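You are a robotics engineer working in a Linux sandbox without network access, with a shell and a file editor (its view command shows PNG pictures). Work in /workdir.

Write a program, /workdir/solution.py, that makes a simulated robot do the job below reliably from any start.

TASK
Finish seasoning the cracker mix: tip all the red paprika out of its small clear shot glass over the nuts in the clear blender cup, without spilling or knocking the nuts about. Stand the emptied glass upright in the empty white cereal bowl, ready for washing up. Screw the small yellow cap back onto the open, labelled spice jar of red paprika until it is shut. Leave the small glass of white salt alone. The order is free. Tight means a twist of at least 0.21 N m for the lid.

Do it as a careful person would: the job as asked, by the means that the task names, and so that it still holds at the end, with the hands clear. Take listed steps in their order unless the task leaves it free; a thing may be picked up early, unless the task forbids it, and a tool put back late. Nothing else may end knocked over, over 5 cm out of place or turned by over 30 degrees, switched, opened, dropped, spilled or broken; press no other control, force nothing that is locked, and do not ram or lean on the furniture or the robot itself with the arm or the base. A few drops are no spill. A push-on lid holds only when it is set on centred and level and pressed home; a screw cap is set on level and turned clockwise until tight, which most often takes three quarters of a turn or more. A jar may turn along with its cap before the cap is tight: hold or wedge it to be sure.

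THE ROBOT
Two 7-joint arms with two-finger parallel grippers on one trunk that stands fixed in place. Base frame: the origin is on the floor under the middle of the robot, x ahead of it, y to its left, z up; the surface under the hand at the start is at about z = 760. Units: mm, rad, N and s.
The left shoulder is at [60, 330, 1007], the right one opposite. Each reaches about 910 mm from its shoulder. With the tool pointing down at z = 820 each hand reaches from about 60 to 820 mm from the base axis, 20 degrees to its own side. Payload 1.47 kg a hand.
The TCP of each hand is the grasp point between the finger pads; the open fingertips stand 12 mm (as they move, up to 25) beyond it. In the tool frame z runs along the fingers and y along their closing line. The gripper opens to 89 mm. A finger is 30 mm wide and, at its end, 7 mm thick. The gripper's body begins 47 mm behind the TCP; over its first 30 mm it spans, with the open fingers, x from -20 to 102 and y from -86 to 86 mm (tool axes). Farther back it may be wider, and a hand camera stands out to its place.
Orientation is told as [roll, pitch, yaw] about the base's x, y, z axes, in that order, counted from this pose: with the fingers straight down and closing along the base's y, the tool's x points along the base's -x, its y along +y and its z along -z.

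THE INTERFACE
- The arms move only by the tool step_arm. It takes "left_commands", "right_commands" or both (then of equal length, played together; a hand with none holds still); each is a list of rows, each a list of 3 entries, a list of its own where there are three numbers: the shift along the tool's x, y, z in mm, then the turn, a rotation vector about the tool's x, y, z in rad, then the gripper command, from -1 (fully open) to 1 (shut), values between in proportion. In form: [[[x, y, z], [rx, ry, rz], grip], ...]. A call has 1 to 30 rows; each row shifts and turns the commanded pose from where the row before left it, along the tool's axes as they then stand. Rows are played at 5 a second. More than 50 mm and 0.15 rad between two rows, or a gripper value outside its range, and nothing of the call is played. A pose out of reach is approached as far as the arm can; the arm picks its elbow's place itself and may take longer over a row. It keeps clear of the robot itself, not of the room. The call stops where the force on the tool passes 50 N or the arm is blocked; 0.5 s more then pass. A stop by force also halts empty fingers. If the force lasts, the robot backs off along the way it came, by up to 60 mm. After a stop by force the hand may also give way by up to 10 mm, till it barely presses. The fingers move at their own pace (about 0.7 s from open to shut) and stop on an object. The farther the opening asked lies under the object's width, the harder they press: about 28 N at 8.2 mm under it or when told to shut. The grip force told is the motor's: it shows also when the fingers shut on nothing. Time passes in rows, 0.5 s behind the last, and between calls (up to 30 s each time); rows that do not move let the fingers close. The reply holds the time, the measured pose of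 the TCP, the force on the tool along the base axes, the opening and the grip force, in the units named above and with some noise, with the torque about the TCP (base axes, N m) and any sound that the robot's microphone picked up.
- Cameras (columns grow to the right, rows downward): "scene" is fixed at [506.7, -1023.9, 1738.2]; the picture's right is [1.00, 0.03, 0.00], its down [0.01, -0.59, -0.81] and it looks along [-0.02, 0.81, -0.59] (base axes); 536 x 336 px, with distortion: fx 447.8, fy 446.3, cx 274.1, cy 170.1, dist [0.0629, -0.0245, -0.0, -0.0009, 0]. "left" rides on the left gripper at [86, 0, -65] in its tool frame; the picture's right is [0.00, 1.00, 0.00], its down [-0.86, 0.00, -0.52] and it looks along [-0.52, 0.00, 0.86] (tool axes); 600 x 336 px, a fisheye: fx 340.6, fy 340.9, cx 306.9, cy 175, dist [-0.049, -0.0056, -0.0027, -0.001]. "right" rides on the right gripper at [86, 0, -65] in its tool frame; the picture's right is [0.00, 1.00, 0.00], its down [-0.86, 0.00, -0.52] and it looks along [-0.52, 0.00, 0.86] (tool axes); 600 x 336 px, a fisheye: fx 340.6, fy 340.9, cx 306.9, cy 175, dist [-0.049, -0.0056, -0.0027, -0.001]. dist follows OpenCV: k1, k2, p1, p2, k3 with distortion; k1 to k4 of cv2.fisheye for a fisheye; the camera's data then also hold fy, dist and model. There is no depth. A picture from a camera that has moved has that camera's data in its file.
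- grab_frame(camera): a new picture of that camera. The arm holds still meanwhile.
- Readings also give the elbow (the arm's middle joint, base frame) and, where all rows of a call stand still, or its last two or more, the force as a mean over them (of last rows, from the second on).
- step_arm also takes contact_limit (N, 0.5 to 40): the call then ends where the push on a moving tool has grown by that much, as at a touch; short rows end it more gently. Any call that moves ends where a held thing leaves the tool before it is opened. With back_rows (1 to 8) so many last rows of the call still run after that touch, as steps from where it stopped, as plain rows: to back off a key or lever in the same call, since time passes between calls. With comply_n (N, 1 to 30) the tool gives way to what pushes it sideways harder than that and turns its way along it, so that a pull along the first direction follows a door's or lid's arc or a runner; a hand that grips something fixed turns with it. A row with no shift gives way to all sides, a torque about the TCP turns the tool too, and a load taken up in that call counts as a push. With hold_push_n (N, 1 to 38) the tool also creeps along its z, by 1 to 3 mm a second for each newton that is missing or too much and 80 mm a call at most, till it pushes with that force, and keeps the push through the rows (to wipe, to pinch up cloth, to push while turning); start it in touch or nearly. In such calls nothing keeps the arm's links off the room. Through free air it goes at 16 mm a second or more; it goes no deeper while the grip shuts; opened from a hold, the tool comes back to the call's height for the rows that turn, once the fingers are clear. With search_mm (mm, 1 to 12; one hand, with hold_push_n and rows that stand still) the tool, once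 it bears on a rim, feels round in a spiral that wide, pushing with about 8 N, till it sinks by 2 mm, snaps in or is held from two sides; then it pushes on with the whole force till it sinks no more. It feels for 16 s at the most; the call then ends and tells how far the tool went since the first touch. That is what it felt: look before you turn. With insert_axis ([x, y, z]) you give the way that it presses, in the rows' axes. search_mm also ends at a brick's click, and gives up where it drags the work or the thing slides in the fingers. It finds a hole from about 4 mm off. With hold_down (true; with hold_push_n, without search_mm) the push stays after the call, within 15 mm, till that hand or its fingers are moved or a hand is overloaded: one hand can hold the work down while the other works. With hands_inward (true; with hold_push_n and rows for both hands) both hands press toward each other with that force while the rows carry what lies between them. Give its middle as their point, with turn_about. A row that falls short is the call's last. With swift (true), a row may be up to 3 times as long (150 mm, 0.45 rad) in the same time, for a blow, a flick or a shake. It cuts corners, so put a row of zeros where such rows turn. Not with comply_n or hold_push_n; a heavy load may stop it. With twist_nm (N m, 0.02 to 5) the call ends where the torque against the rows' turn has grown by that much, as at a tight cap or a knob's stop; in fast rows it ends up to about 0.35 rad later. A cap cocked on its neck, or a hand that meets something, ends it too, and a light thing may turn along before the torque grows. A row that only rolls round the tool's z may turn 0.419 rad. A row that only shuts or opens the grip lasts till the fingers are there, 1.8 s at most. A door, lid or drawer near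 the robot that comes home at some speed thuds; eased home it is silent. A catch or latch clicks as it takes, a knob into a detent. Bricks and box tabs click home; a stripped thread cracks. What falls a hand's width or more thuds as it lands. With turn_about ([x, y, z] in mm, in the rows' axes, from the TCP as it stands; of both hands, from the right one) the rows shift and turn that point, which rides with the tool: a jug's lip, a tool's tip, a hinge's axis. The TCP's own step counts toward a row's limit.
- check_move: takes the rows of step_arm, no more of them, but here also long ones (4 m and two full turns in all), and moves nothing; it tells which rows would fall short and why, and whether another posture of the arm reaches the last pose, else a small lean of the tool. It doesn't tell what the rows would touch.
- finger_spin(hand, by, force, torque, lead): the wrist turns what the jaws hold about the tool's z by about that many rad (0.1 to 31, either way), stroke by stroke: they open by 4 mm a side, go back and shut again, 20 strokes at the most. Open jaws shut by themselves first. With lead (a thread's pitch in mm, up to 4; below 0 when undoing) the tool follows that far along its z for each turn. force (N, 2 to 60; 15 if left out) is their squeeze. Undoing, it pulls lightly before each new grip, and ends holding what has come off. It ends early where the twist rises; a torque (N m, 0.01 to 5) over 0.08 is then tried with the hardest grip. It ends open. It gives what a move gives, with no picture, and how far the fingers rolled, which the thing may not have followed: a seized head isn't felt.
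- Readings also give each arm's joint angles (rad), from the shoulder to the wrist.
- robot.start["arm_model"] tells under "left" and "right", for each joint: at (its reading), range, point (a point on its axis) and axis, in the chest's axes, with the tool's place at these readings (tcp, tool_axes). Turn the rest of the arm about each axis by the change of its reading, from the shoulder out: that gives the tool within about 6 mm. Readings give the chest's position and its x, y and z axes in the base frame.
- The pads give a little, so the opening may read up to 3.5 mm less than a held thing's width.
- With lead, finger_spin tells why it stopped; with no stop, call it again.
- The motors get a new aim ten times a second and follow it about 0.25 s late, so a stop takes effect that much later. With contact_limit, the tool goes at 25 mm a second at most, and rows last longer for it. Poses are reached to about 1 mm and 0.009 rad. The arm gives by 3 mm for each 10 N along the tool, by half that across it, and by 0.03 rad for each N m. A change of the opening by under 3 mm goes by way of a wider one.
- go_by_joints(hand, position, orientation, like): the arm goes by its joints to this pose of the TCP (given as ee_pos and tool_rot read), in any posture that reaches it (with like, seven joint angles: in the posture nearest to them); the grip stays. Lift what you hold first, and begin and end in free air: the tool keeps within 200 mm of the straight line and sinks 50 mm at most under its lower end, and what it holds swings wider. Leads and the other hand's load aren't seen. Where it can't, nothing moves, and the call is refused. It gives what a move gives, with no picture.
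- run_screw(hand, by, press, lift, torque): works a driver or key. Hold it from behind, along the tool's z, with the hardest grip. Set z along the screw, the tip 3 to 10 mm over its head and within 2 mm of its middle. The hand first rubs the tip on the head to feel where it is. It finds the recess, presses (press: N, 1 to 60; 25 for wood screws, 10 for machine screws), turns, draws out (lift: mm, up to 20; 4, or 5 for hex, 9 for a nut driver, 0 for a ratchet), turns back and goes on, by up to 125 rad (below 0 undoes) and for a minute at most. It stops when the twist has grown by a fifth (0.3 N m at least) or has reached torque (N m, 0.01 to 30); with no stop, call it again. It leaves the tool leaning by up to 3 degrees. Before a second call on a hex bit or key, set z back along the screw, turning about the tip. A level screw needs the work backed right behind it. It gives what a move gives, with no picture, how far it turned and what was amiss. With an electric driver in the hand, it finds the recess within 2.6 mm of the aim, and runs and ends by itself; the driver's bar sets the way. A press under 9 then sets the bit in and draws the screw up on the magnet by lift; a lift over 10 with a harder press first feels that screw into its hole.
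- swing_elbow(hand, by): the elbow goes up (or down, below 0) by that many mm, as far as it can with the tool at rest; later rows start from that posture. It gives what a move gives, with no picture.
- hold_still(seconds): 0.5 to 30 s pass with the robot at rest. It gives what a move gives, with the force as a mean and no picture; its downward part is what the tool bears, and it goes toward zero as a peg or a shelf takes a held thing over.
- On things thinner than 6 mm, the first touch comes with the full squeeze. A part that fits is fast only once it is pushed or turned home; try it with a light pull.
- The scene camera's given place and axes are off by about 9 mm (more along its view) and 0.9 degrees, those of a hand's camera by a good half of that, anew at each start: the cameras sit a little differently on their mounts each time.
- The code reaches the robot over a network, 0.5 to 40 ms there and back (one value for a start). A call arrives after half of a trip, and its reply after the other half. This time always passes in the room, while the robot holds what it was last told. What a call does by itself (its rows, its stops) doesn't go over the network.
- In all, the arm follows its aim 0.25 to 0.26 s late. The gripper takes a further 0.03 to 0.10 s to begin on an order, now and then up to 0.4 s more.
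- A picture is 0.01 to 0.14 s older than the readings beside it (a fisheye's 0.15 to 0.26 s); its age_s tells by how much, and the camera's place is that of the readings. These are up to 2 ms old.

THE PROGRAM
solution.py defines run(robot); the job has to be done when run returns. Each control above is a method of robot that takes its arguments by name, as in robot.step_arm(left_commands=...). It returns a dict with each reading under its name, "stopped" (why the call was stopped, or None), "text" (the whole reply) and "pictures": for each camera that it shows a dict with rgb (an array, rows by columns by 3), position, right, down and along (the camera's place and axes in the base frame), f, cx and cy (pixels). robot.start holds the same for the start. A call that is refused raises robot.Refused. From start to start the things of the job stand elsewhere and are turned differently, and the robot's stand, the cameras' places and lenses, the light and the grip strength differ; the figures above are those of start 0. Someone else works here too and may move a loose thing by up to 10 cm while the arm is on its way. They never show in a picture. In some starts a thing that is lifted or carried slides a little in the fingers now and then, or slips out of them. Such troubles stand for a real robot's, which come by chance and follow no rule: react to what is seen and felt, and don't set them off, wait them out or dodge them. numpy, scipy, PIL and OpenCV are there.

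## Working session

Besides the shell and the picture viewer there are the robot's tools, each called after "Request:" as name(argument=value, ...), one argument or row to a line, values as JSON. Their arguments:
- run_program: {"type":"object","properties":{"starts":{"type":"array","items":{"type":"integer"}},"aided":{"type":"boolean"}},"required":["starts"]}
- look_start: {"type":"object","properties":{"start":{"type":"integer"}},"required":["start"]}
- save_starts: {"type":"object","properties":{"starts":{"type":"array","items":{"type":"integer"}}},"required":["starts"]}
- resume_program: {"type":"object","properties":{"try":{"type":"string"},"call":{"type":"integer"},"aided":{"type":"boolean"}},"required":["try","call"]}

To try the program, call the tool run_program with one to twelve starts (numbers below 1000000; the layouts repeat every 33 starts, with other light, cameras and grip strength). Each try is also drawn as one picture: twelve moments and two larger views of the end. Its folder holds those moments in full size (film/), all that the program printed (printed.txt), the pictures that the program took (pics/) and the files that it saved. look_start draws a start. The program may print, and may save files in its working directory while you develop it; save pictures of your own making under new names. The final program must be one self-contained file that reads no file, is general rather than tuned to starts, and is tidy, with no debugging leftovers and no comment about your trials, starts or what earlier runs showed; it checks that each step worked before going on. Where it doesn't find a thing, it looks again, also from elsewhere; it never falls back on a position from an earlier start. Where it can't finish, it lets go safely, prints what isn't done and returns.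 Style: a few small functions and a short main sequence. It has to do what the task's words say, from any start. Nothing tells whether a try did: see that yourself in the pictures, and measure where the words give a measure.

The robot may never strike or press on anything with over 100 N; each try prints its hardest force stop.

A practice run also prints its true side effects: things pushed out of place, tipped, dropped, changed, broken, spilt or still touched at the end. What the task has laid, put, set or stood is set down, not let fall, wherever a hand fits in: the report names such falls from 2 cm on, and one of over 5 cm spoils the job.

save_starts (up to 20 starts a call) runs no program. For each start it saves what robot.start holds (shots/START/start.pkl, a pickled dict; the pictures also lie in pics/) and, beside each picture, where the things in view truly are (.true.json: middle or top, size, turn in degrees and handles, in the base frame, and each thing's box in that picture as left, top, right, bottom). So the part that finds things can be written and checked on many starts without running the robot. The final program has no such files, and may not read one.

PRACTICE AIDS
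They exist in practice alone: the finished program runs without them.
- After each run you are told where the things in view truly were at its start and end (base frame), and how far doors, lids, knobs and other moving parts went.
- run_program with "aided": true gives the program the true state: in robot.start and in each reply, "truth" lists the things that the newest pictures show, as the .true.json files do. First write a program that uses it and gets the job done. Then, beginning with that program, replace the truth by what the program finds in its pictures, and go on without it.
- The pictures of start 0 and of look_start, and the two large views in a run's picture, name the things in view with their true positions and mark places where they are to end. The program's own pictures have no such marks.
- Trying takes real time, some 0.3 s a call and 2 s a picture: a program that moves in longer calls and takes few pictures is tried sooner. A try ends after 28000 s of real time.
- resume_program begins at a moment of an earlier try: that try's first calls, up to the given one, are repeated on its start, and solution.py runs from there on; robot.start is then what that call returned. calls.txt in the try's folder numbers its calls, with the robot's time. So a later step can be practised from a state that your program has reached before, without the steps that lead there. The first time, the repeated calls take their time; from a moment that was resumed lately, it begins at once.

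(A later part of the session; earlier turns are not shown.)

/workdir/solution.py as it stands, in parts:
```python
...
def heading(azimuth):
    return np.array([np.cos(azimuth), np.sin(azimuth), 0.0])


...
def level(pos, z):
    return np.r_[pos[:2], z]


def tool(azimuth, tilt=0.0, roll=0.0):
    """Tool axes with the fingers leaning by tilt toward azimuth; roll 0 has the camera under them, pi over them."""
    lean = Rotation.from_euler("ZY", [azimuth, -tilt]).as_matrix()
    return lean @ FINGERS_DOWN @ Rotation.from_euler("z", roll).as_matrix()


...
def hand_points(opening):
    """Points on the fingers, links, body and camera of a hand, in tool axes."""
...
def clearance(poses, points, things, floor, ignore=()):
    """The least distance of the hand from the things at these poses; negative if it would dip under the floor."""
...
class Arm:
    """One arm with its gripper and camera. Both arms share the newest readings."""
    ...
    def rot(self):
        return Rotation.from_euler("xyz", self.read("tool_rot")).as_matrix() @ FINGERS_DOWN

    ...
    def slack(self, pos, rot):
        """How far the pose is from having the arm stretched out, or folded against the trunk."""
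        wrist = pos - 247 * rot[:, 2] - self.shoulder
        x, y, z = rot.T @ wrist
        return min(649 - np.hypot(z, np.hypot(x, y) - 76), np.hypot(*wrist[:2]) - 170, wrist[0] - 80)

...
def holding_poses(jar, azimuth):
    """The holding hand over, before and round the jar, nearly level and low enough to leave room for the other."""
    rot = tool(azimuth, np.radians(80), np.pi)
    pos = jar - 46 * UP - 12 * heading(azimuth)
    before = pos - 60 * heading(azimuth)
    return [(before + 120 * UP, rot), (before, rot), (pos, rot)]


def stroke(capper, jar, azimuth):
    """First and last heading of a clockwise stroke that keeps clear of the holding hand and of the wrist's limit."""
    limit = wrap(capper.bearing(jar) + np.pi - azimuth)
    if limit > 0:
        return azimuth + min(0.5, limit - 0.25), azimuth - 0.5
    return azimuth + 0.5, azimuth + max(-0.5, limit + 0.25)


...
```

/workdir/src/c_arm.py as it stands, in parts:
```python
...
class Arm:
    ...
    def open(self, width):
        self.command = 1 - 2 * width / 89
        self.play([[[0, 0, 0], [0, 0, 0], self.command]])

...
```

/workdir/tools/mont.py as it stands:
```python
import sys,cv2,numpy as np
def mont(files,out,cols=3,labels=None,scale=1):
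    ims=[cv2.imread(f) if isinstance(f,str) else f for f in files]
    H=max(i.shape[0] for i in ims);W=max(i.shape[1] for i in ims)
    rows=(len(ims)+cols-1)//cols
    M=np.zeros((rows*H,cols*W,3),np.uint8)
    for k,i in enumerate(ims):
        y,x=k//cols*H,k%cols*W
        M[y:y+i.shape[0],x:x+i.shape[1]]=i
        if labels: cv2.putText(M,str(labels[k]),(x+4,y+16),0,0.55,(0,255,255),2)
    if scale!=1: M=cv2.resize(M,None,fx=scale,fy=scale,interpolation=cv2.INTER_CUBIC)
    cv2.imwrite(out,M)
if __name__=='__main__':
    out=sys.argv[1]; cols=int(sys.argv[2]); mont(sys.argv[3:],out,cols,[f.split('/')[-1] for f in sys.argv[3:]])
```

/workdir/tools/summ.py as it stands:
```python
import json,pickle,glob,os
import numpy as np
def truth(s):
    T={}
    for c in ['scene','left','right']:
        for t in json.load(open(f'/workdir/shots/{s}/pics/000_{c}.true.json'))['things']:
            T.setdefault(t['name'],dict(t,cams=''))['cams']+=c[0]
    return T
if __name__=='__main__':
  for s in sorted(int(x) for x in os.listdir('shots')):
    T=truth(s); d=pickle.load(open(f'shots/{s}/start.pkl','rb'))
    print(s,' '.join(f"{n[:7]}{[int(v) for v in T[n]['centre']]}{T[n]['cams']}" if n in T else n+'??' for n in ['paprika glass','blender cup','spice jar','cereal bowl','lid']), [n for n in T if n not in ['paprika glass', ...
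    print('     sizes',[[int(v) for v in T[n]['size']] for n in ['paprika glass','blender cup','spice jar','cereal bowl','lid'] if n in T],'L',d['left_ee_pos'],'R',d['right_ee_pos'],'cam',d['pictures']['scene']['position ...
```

View /workdir/runs/012_start0/film.png

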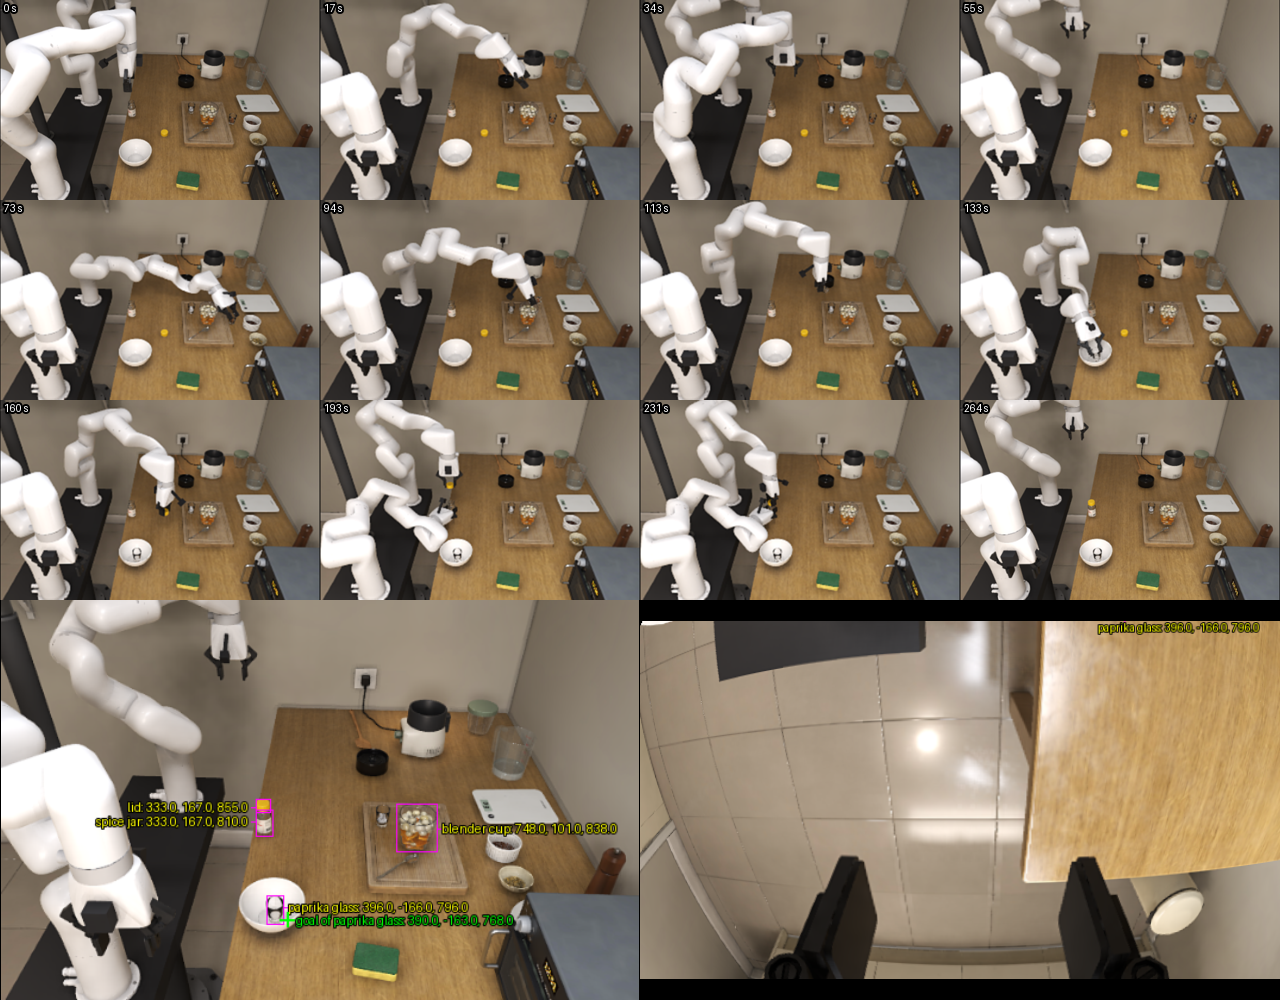

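```bash
cd /workdir; cat > tools/lg.py <<'E'
import pickle,cv2,numpy as np,sys
def load(run):
    L=pickle.load(open(f'/workdir/runs/{run}/log.pkl','rb'))
    for e in L: e['pic']['rgb']=cv2.imdecode(e['pic']['rgb'],1)
    return L
if __name__=='__main__':
    sys.path.insert(0,'/workdir/tools'); from mont import mont
    L=load(sys.argv[1]); a=int(sys.argv[2]) if len(sys.argv)>2 else 0; b=int(sys.argv[3]) if len(sys.argv)>3 else 99
    for i,e in list(enumerate(L))[a:b]: print(i,e['time'],e['hand'],e['tag'][:2],e['pos'],{k:v['centre'] for k,v in e['truth'].items() if k in('bowl','paprika','cap')})
    mont([e['pic']['rgb'][...,::-1] for e in L[a:b]],'/workdir/view/a.png',3,[f"{i} {e['tag'][0]} {e['tag'][1]}" for i,e in list(enumerate(L))[a:b]])
E
python3 tools/lg.py 012_start0 10 22
```

```text
10 62.8 left ['sight', 'pick_glass'] [867.8 159.7 956.8] {'paprika': [894.0, 123.0, 788.0], 'bowl': [387.0, -163.0, 794], 'cap': [520.0, 20.0, 769.0]}
11 66.8 left ['sight', 'pick_glass'] [867.2 160.4 868.4] {'paprika': [894.0, 123.0, 788.0], 'bowl': [387.0, -163.0, 794], 'cap': [520.0, 20.0, 769.0]}
12 80.1 left ['sight', 'pour'] [613.5 144.6 990.5] {'paprika': [619.0, 143.0, 958.0], 'bowl': [387.0, -163.0, 794], 'cap': [520.0, 20.0, 769.0]}
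13 90.2 left ['pour', 'glass'] [592.4 152.1 984.7] {'paprika': [616.0, 157.0, 963.0], 'bowl': [387.0, -163.0, 794], 'cap': [520.0, 20.0, 769.0]}
14 95.1 left ['pour', 'glass'] [754.5 102.7 939. ] {'paprika': [785.0, 110.0, 929.0], 'bowl': [387.0, -163.0, 794], 'cap': [520.0, 20.0, 769.0]}
15 106.6 left ['pour', 'glass'] [736.9  99.3 918.1] {'paprika': [765.0, 105.0, 934.0], 'bowl': [387.0, -163.0, 794], 'cap': [520.0, 20.0, 769.0]}
16 113.7 left ['pour', 'glass'] [590.7 152.7 985.5] {'paprika': [613.0, 157.0, 962.0], 'bowl': [387.0, -163.0, 794], 'cap': [520.0, 20.0, 769.0]}
17 124.2 left ['sight', 'stand_in_bowl'] [333.5 -71.3 999.9] {'paprika': [339.0, -77.0, 968.0], 'bowl': [387.0, -163.0, 794.0], 'cap': [520.0, 20.0, 769.0]}
18 127.1 left ['sight', 'stand_in_bowl'] [ 383.1 -156.9  919.3] {'paprika': [389.0, -163.0, 888.0], 'bowl': [387.0, -163.0, 794.0], 'cap': [520.0, 20.0, 769.0]}
19 136.7 left ['stand_in_bowl', 'glass'] [ 383.1 -158.   928.5] {'paprika': [393.0, -166.0, 796.0], 'bowl': [387.0, -163.0, 794.0], 'cap': [520.0, 20.0, 769.0]}
20 148.5 left ['sight', 'pick_cap'] [520.3  19.3 937.7] {'paprika': [393.0, -166.0, 796.0], 'bowl': [387.0, -163.0, 794.0], 'cap': [520.0, 20.0, 769.0]}
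21 152.5 left ['sight', 'pick_cap'] [520.2  19.1 839.2] {'paprika': [393.0, -166.0, 796.0], 'bowl': [387.0, -163.0, 794.0], 'cap': [520.0, 20.0, 769.0]}
```

View /workdir/view/a.png

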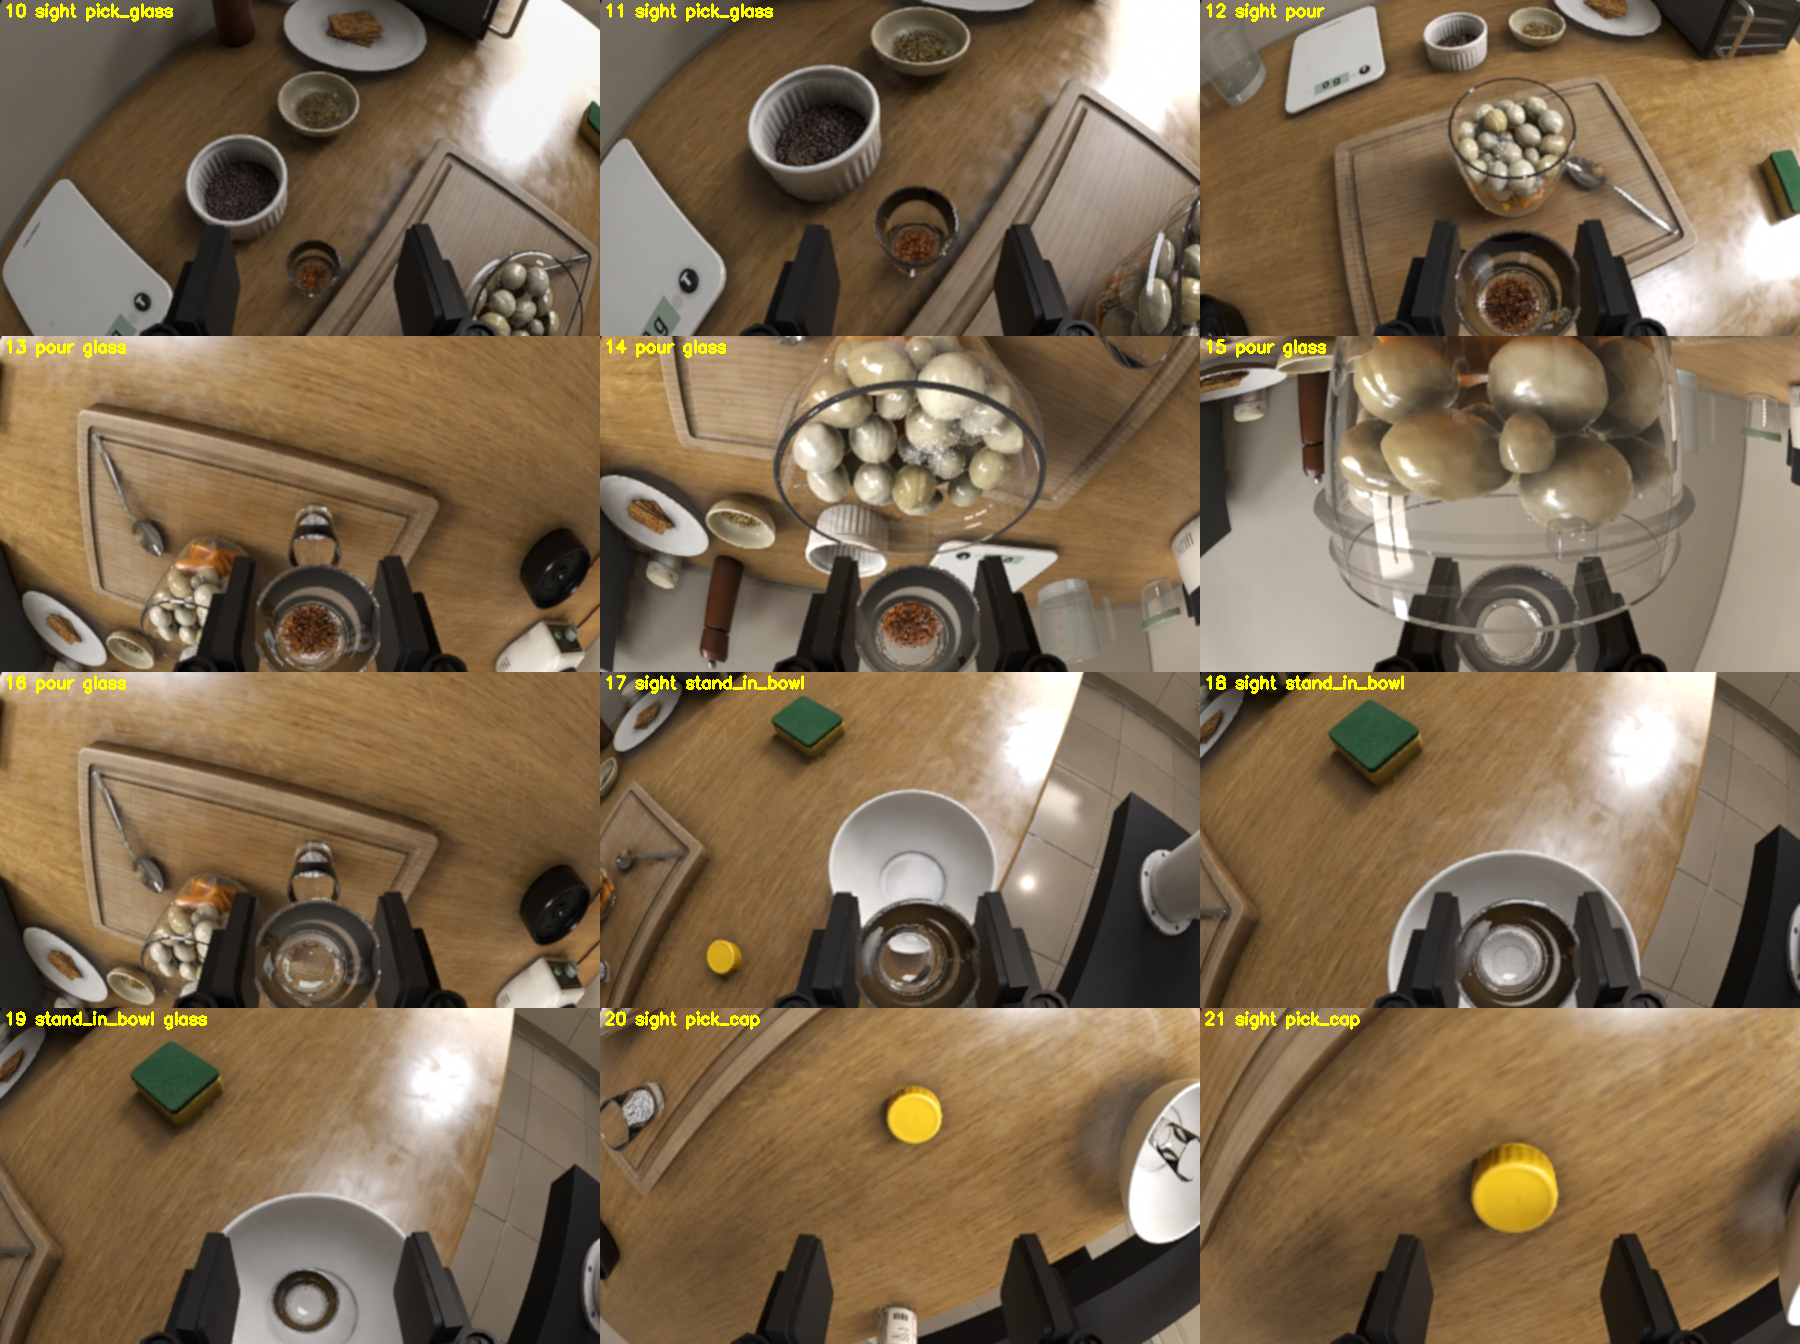

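```bash
cd /workdir; python3 tools/lg.py 012_start0 22 34; python3 tools/mont.py view/b.png 2 runs/012_start0/film/*{10,11}*.png; ls runs/012_start0/film
```

```text
22 161.3 left ['pick_cap', 'close_jar'] [518.2  20.5 928.7] {'paprika': [393.0, -166.0, 796.0], 'bowl': [387.0, -163.0, 794.0], 'cap': [518.0, 20.0, 912.0]}
23 175.1 right ['sight', 'hold_jar'] [302.3 102.1 933.6] {'paprika': [393.0, -166.0, 796.0], 'bowl': [387.0, -163.0, 794.0], 'cap': [380.0, 427.0, 970.0]}
24 179.3 right ['hold_jar', 'close_jar'] [302.6 101.5 813.9] {'paprika': [393.0, -166.0, 796.0], 'bowl': [387.0, -163.0, 794.0], 'cap': [380.0, 427.0, 970.0]}
25 187.6 right ['hold_jar', 'close_jar'] [327.9 155.9 814.6] {'paprika': [396.0, -166.0, 796.0], 'bowl': [390.0, -163.0, 794.0], 'cap': [380.0, 427.0, 970.0]}
26 193.4 left ['sight', 'screw_cap'] [332.1 167.  985.4] {'paprika': [396.0, -166.0, 796.0], 'bowl': [390.0, -163.0, 794.0], 'cap': [332.0, 167.0, 969.0]}
27 196.8 right ['screw_cap', 'close_jar'] [327.8 155.8 814.6] {'paprika': [396.0, -166.0, 796.0], 'bowl': [390.0, -163.0, 794.0], 'cap': [333.0, 168.0, 883.0]}
28 202.3 right ['screw_cap', 'close_jar'] [327.8 156.4 814.6] {'paprika': [396.0, -166.0, 796.0], 'bowl': [390.0, -163.0, 794.0], 'cap': [333.0, 167.0, 858.0]}
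29 245.4 right ['screw_cap', 'close_jar'] [328.2 155.8 814.7] {'paprika': [396.0, -166.0, 796.0], 'bowl': [390.0, -163.0, 794.0], 'cap': [334.0, 167.0, 855.0]}
30 246.6 left ['screw_cap', 'close_jar'] [333.  167.  984.4] {'paprika': [396.0, -166.0, 796.0], 'bowl': [390.0, -163.0, 794.0], 'cap': [334.0, 167.0, 855.0]}
31 257.2 right ['screw_cap', 'close_jar'] [302.8 101.7 932.9] {'paprika': [396.0, -166.0, 796.0], 'bowl': [390.0, -163.0, 794.0], 'cap': [333.0, 167.0, 855.0]}
00_0s.png
01_17s.png
02_34s.png
03_55s.png
04_73s.png
05_94s.png
06_113s.png
07_133s.png
08_160s.png
09_193s.png
10_231s.png
11_264s.png
```

View /workdir/view/a.png

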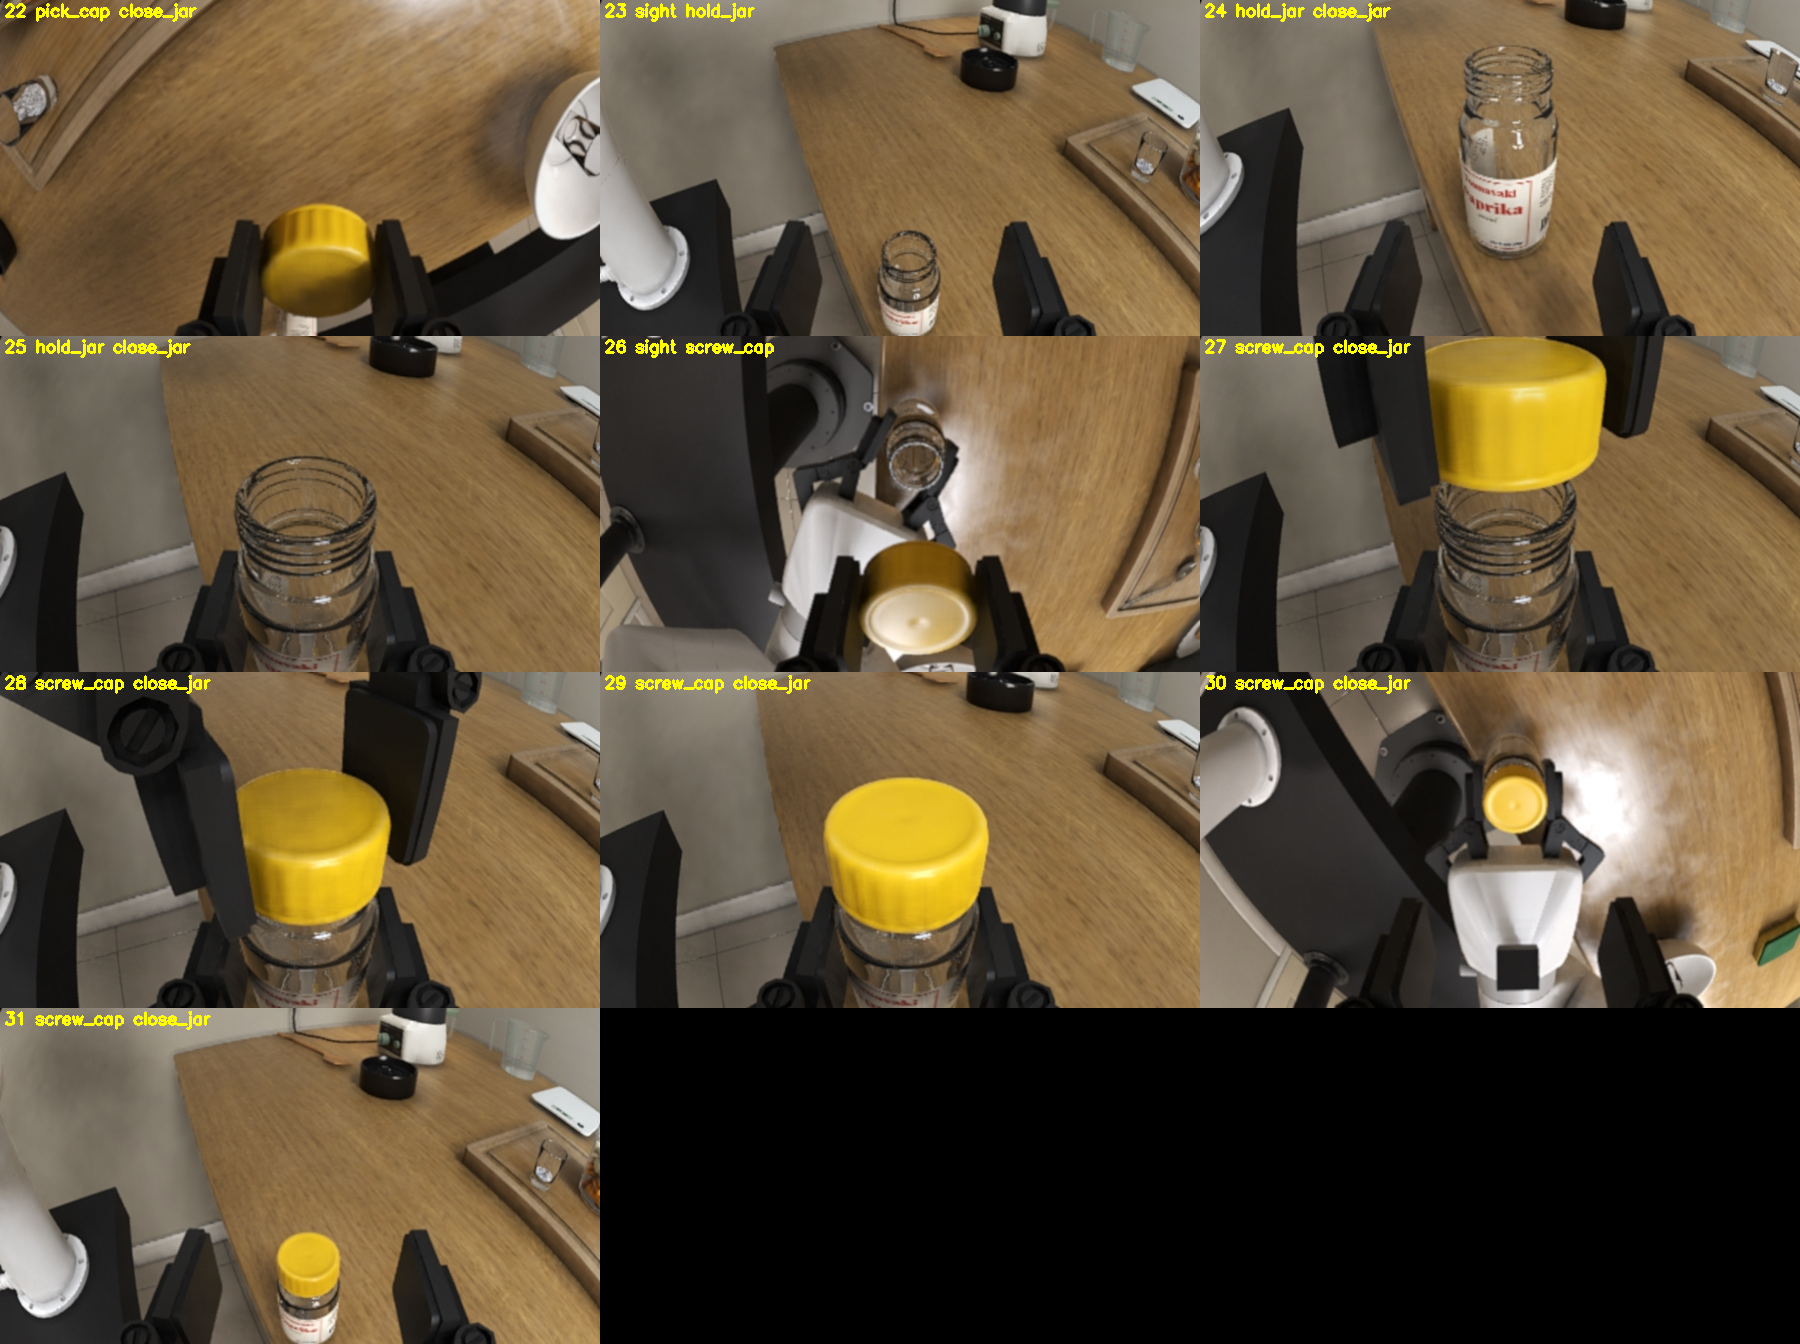

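```bash
cd /workdir; cat > tools/t7.py <<'E'
import sys; sys.path[:0]=['/workdir','/workdir/tools']
import solution as S, pickle, numpy as np, time
from summ import truth
def wrist(sh,pos,rot):
    z=rot[:,2]; A=pos-247*z-sh; W=A
    for _ in range(8):
        r=np.linalg.norm(W); el=np.arcsin(W[2]/r)-np.arccos(np.clip((r*r+351.2**2-297.7**2)/(2*r*351.2),-1,1))-0.22
        d=np.cos(el)*S.heading(np.arctan2(W[1],W[0]))+np.sin(el)*S.UP
        n=d-(d@z)*z; n/=np.linalg.norm(n); W=A-76*n
    return W+sh,r,np.degrees(np.arccos(d@z)),np.degrees(np.arctan2(n@rot[:,1],n@rot[:,0]))
class R: pass
for s in range(33):
    r=R(); r.start=pickle.load(open(f'shots/{s}/start.pkl','rb')); T=truth(s)
    arms=[S.Arm(r,n,r.start) for n in('left','right')]
    B=np.array(T['blender cup']['centre'])
    th=dict(cup=B+[0,0,50],salt=B+[-79,75,6],jar=np.array(T['spice jar']['centre'])+[0,0,50],bowl=np.array(T['bowl']['top'])+[0,0,60])
    print(s,th['jar'][:2],th['bowl'][:2])
    for h,c in (arms,arms[::-1]):
        if c.slack(S.level(th['jar'],985),S.tool(0))<5: continue
        o=''
        for sl in range(0,181,15):
            az=-h.side*np.radians(sl); P=S.holding_poses(th['jar'],az)[2]
            W,rr,q6,q7=wrist(h.shoulder,*P); f,l=S.stroke(c,th['jar'],az)
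            g=S.clearance([P],S.hand_points(65),th,760,['jar'])
            o+=f' {sl}:{180-abs(q7):.0f}/{q6:.0f}/r{rr:.0f}/s{f-l:.1f}' if g>10 and 180-abs(q7)>12 and rr<640 else ''
        print('    ',h.name[0],o)
E
python3 tools/t7.py
```

```text
0 [333. 167.] [ 387. -163.]
     l  120:15/92/r390/s0.3 135:16/98/r437/s0.5 150:16/105/r480/s0.8 165:15/112/r515/s1.0
     r  0:28/79/r470/s1.0 15:21/73/r418/s1.0 30:14/69/r375/s1.0 135:33/87/r517/s0.5 150:39/99/r576/s0.3 165:47/114/r633/s0.5
1 [495. 187.] [436. -64.]
     l  75:17/80/r370/s1.0 90:22/86/r426/s0.9
     r  0:34/70/r519/s1.0 15:25/62/r479/s1.0 30:15/57/r453/s1.0 120:46/84/r589/s1.0
2 [315. 142.] [ 361. -394.]
     l  120:14/90/r370/s0.3 135:16/96/r419/s0.5 150:16/103/r464/s0.8 165:15/109/r502/s1.0
     r  0:25/80/r447/s1.0 15:19/74/r395/s1.0 105:17/73/r384/s0.9 120:24/79/r435/s0.7 135:30/87/r492/s0.4 150:35/97/r551/s0.4
3 [300.  71.] [ 377. -360.]
     l  120:14/86/r356/s0.3 135:17/92/r410/s0.5 150:19/99/r460/s0.8 165:19/107/r505/s1.0 180:18/115/r543/s1.0
     r  0:18/81/r385/s1.0 15:12/77/r332/s1.0 105:13/77/r338/s0.7 120:19/81/r392/s0.5 135:24/88/r449/s0.3 150:28/97/r506/s0.6 165:31/108/r561/s0.8 180:32/120/r610/s1.0
4 [487. 257.] [ 389. -234.]
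     r  0:43/70/r573/s1.0 15:33/60/r532/s1.0 30:21/53/r505/s1.0 75:19/52/r501/s1.0 90:30/59/r525/s1.0 105:41/68/r564/s1.0 120:51/80/r615/s1.0
5 [300. 328.] [ 386. -327.]
     r  0:50/84/r609/s1.0 15:40/72/r555/s1.0 30:30/63/r512/s1.0 45:20/56/r482/s1.0 90:16/55/r476/s1.0 105:27/60/r501/s1.0 120:37/68/r540/s1.0 135:46/80/r590/s1.0
6 [409. 233.] [ 336. -184.]
     l  90:15/87/r368/s0.8 105:18/93/r422/s0.5 120:20/101/r472/s0.3 135:20/109/r517/s0.5 150:18/117/r555/s0.7 165:14/124/r584/s1.0
     r  0:37/75/r535/s1.0 15:28/67/r488/s1.0 30:19/61/r453/s1.0 90:21/62/r460/s1.0 105:31/68/r499/s1.0 120:39/78/r548/s1.0
7 [421.  73.] [ 393. -168.]
     l  90:15/80/r351/s1.0 105:20/85/r407/s0.7 120:24/93/r464/s0.5
     r  0:20/75/r403/s1.0 15:13/71/r358/s1.0 120:30/86/r489/s0.7 135:35/96/r548/s0.4
8 [466. 330.] [ 407. -284.]
     r  0:55/72/r628/s1.0 15:43/60/r584/s1.0 30:30/50/r555/s1.0 45:16/44/r541/s1.0 75:19/45/r543/s1.0 90:33/52/r560/s1.0 105:45/62/r592/s1.0
9 [306. -19.] [ 396. -202.]
     l  0:13/80/r340/s1.0 120:17/83/r379/s0.4 135:22/90/r435/s0.4 150:25/98/r491/s0.6 165:26/108/r542/s0.9 180:27/119/r588/s1.0
     r  165:23/108/r528/s0.9 180:23/117/r570/s1.0
10 [361. -20.] [ 352. -255.]
     l  0:14/78/r346/s1.0 105:17/80/r368/s0.8 120:22/85/r425/s0.5 135:26/94/r482/s0.3 150:29/103/r538/s0.5 165:31/115/r589/s0.8 180:32/129/r633/s1.0
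     r  135:24/95/r473/s0.3 150:27/104/r526/s0.6 165:27/115/r575/s0.8 180:27/126/r616/s1.0
11 [257. 224.] [ 315. -261.]
     l  15:20/74/r114/s1.0 30:32/69/r101/s1.0 45:17/75/r121/s1.0
     r  0:34/85/r521/s1.0 15:28/76/r465/s1.0 30:20/70/r418/s1.0 45:12/66/r381/s1.0 105:17/68/r402/s1.0 120:25/73/r446/s0.8 135:32/81/r499/s0.5 150:38/91/r557/s0.3 165:45/105/r615/s0.5
12 [452. 139.] [ 355. -361.]
     l  90:18/83/r381/s0.9
     r  0:27/72/r467/s1.0 15:19/67/r423/s1.0 75:14/64/r401/s1.0 90:22/68/r436/s1.0 105:30/75/r482/s1.0 120:37/84/r537/s0.8
13 [362. 190.] [ 336. -430.]
     l  105:14/89/r369/s0.5 120:17/95/r420/s0.3 135:18/102/r467/s0.5 150:17/109/r507/s0.8 165:15/116/r540/s1.0
     r  0:31/78/r492/s1.0 15:24/71/r442/s1.0 30:15/66/r402/s1.0 90:16/66/r403/s1.0 105:24/71/r443/s1.0 120:31/78/r493/s0.9
14 [286.  -2.] [ 377. -179.]
     l  120:15/83/r357/s0.3 135:19/89/r413/s0.4 150:22/97/r468/s0.7 165:24/106/r519/s1.0 180:24/115/r563/s1.0
     r  165:24/106/r517/s1.0 180:23/115/r562/s1.0
15 [414. 186.] [ 351. -280.]
     l  90:15/85/r358/s0.9 105:19/91/r413/s0.6 120:21/98/r466/s0.3 135:22/106/r514/s0.4 150:21/115/r556/s0.7
     r  0:31/75/r496/s1.0 15:23/68/r450/s1.0 30:15/63/r415/s1.0 90:20/66/r434/s1.0 105:28/72/r476/s1.0 120:36/80/r528/s0.9 135:43/92/r586/s0.6
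16 [459. 268.] [ 437. -351.]
     r  0:43/72/r575/s1.0 15:33/62/r531/s1.0 30:23/55/r501/s1.0 75:16/52/r492/s1.0 90:28/58/r514/s1.0 105:38/67/r552/s1.0 120:48/78/r601/s1.0
17 [415. 250.] [ 432. -322.]
     r  0:39/75/r551/s1.0 15:30/66/r504/s1.0 30:21/59/r470/s1.0 75:12/56/r453/s1.0 90:23/60/r476/s1.0 105:32/67/r512/s1.0 120:41/77/r561/s1.0 135:51/90/r617/s0.8
18 [325. 258.] [ 393. -133.]
     l  0:16/84/r124/s1.0 15:21/105/r90/s1.0 30:17/84/r123/s1.0 120:13/97/r407/s0.4 135:13/102/r446/s0.6
     r  0:39/81/r549/s1.0 15:31/71/r496/s1.0 30:22/65/r454/s1.0 45:13/60/r425/s1.0 90:15/61/r431/s1.0 105:24/66/r463/s1.0 120:33/73/r508/s1.0 135:41/84/r562/s0.8 150:50/97/r620/s0.5
19 [311.  39.] [ 403. -249.]
     l  120:16/86/r370/s0.3 135:19/92/r425/s0.4 150:22/100/r477/s0.7 165:22/108/r525/s1.0 180:21/117/r566/s1.0
     r  0:15/80/r358/s1.0 135:23/90/r446/s0.3 150:27/98/r502/s0.6 165:29/109/r555/s0.8 180:29/120/r602/s1.0
20 [281. 117.] [ 356. -117.]
     l  30:12/88/r131/s1.0 135:14/92/r388/s0.6 150:15/99/r435/s0.8 165:15/105/r475/s1.0 180:13/111/r509/s1.0
     r  0:23/82/r426/s1.0 15:17/76/r372/s1.0 150:30/95/r513/s0.5 165:34/106/r570/s0.8 180:37/120/r621/s1.0
21 [396. 114.] [ 370. -229.]
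     l  90:12/81/r330/s0.9 105:17/86/r386/s0.6 120:21/93/r441/s0.4 135:23/101/r494/s0.4
     r  0:23/76/r432/s1.0 15:16/71/r384/s1.0 120:30/83/r483/s0.7 135:35/93/r542/s0.5 150:41/106/r600/s0.3
22 [321. 356.] [ 397. -123.]
     r  0:56/83/r632/s1.0 15:44/70/r581/s1.0 30:34/60/r539/s1.0 45:22/53/r512/s1.0 90:19/51/r508/s1.0 105:31/58/r532/s1.0 120:42/67/r570/s1.0 135:53/80/r620/s1.0
23 [379. 285.] [ 437. -299.]
     r  0:43/78/r575/s1.0 15:34/67/r526/s1.0 30:25/60/r489/s1.0 45:14/55/r466/s1.0 90:21/58/r480/s1.0 105:31/64/r512/s1.0 120:40/74/r557/s1.0 135:50/86/r612/s0.9
24 [410.  52.] [ 406. -167.]
     l  90:14/79/r343/s1.0 105:19/84/r398/s0.7 120:24/91/r455/s0.5 135:27/100/r511/s0.3
     r  0:18/75/r383/s1.0 135:33/96/r532/s0.4 150:37/108/r589/s0.4
25 [238.  59.] [ 278. -286.]
     l  135:13/88/r357/s0.6 150:16/94/r408/s0.9 165:17/101/r455/s1.0 180:16/107/r495/s1.0
     r  0:17/83/r380/s1.0 120:13/80/r340/s0.3 135:19/85/r396/s0.5 150:23/92/r453/s0.7 165:26/101/r507/s1.0 180:27/111/r557/s1.0
26 [334.  43.] [ 455. -174.]
     l  105:13/82/r334/s0.6 120:18/87/r389/s0.4 135:21/94/r445/s0.4 150:23/102/r497/s0.7 165:23/111/r544/s0.9 180:22/121/r584/s1.0
     r  0:16/79/r362/s1.0 165:31/112/r576/s0.8 180:32/125/r622/s1.0
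27 [382. 221.] [ 318. -139.]
     l  90:12/86/r342/s0.8 105:16/91/r395/s0.5 120:18/98/r445/s0.3 135:18/105/r490/s0.5 150:17/113/r528/s0.8 165:14/119/r558/s1.0
     r  0:35/77/r521/s1.0 15:27/69/r472/s1.0 30:18/63/r435/s1.0 90:19/63/r436/s1.0 105:27/69/r474/s1.0 120:35/77/r523/s1.0 135:43/88/r580/s0.7
28 [430. 126.] [ 370. -344.]
     l  90:15/82/r360/s0.9 105:20/88/r417/s0.7 120:24/96/r473/s0.4 135:26/105/r525/s0.4
     r  0:25/74/r450/s1.0 15:18/69/r405/s1.0 90:19/70/r413/s1.0 105:27/75/r460/s1.0 120:34/84/r515/s0.8 135:40/95/r574/s0.5
29 [342.   6.] [ 355. -180.]
     l  105:14/80/r346/s0.7 120:19/86/r403/s0.4 135:23/93/r459/s0.3 150:26/102/r513/s0.6 165:27/112/r563/s0.9 180:26/124/r606/s1.0
     r  0:12/79/r331/s1.0 165:28/112/r567/s0.8 180:28/124/r611/s1.0
30 [342. -54.] [ 389. -258.]
     l  0:17/79/r372/s1.0 105:16/78/r364/s0.8 120:22/83/r419/s0.5 135:27/91/r476/s0.3 150:30/101/r533/s0.5 165:33/113/r586/s0.8 180:35/127/r633/s1.0
     r  150:23/103/r501/s0.7 165:23/112/r547/s0.9 180:21/122/r586/s1.0
31 [399. 318.] [ 390. -383.]
     r  0:50/77/r606/s1.0 15:39/65/r558/s1.0 30:28/56/r523/s1.0 45:16/50/r502/s1.0 90:25/54/r515/s1.0 105:36/62/r545/s1.0 120:46/73/r590/s1.0
32 [371.  81.] [ 404. -410.]
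     l  105:15/84/r363/s0.6 120:20/90/r419/s0.4 135:22/98/r473/s0.4 150:24/107/r523/s0.6
     r  0:20/77/r399/s1.0 15:13/73/r350/s1.0 90:13/73/r348/s1.0 105:20/77/r396/s0.9 120:26/83/r451/s0.6 135:31/92/r509/s0.4 150:35/103/r567/s0.4
```

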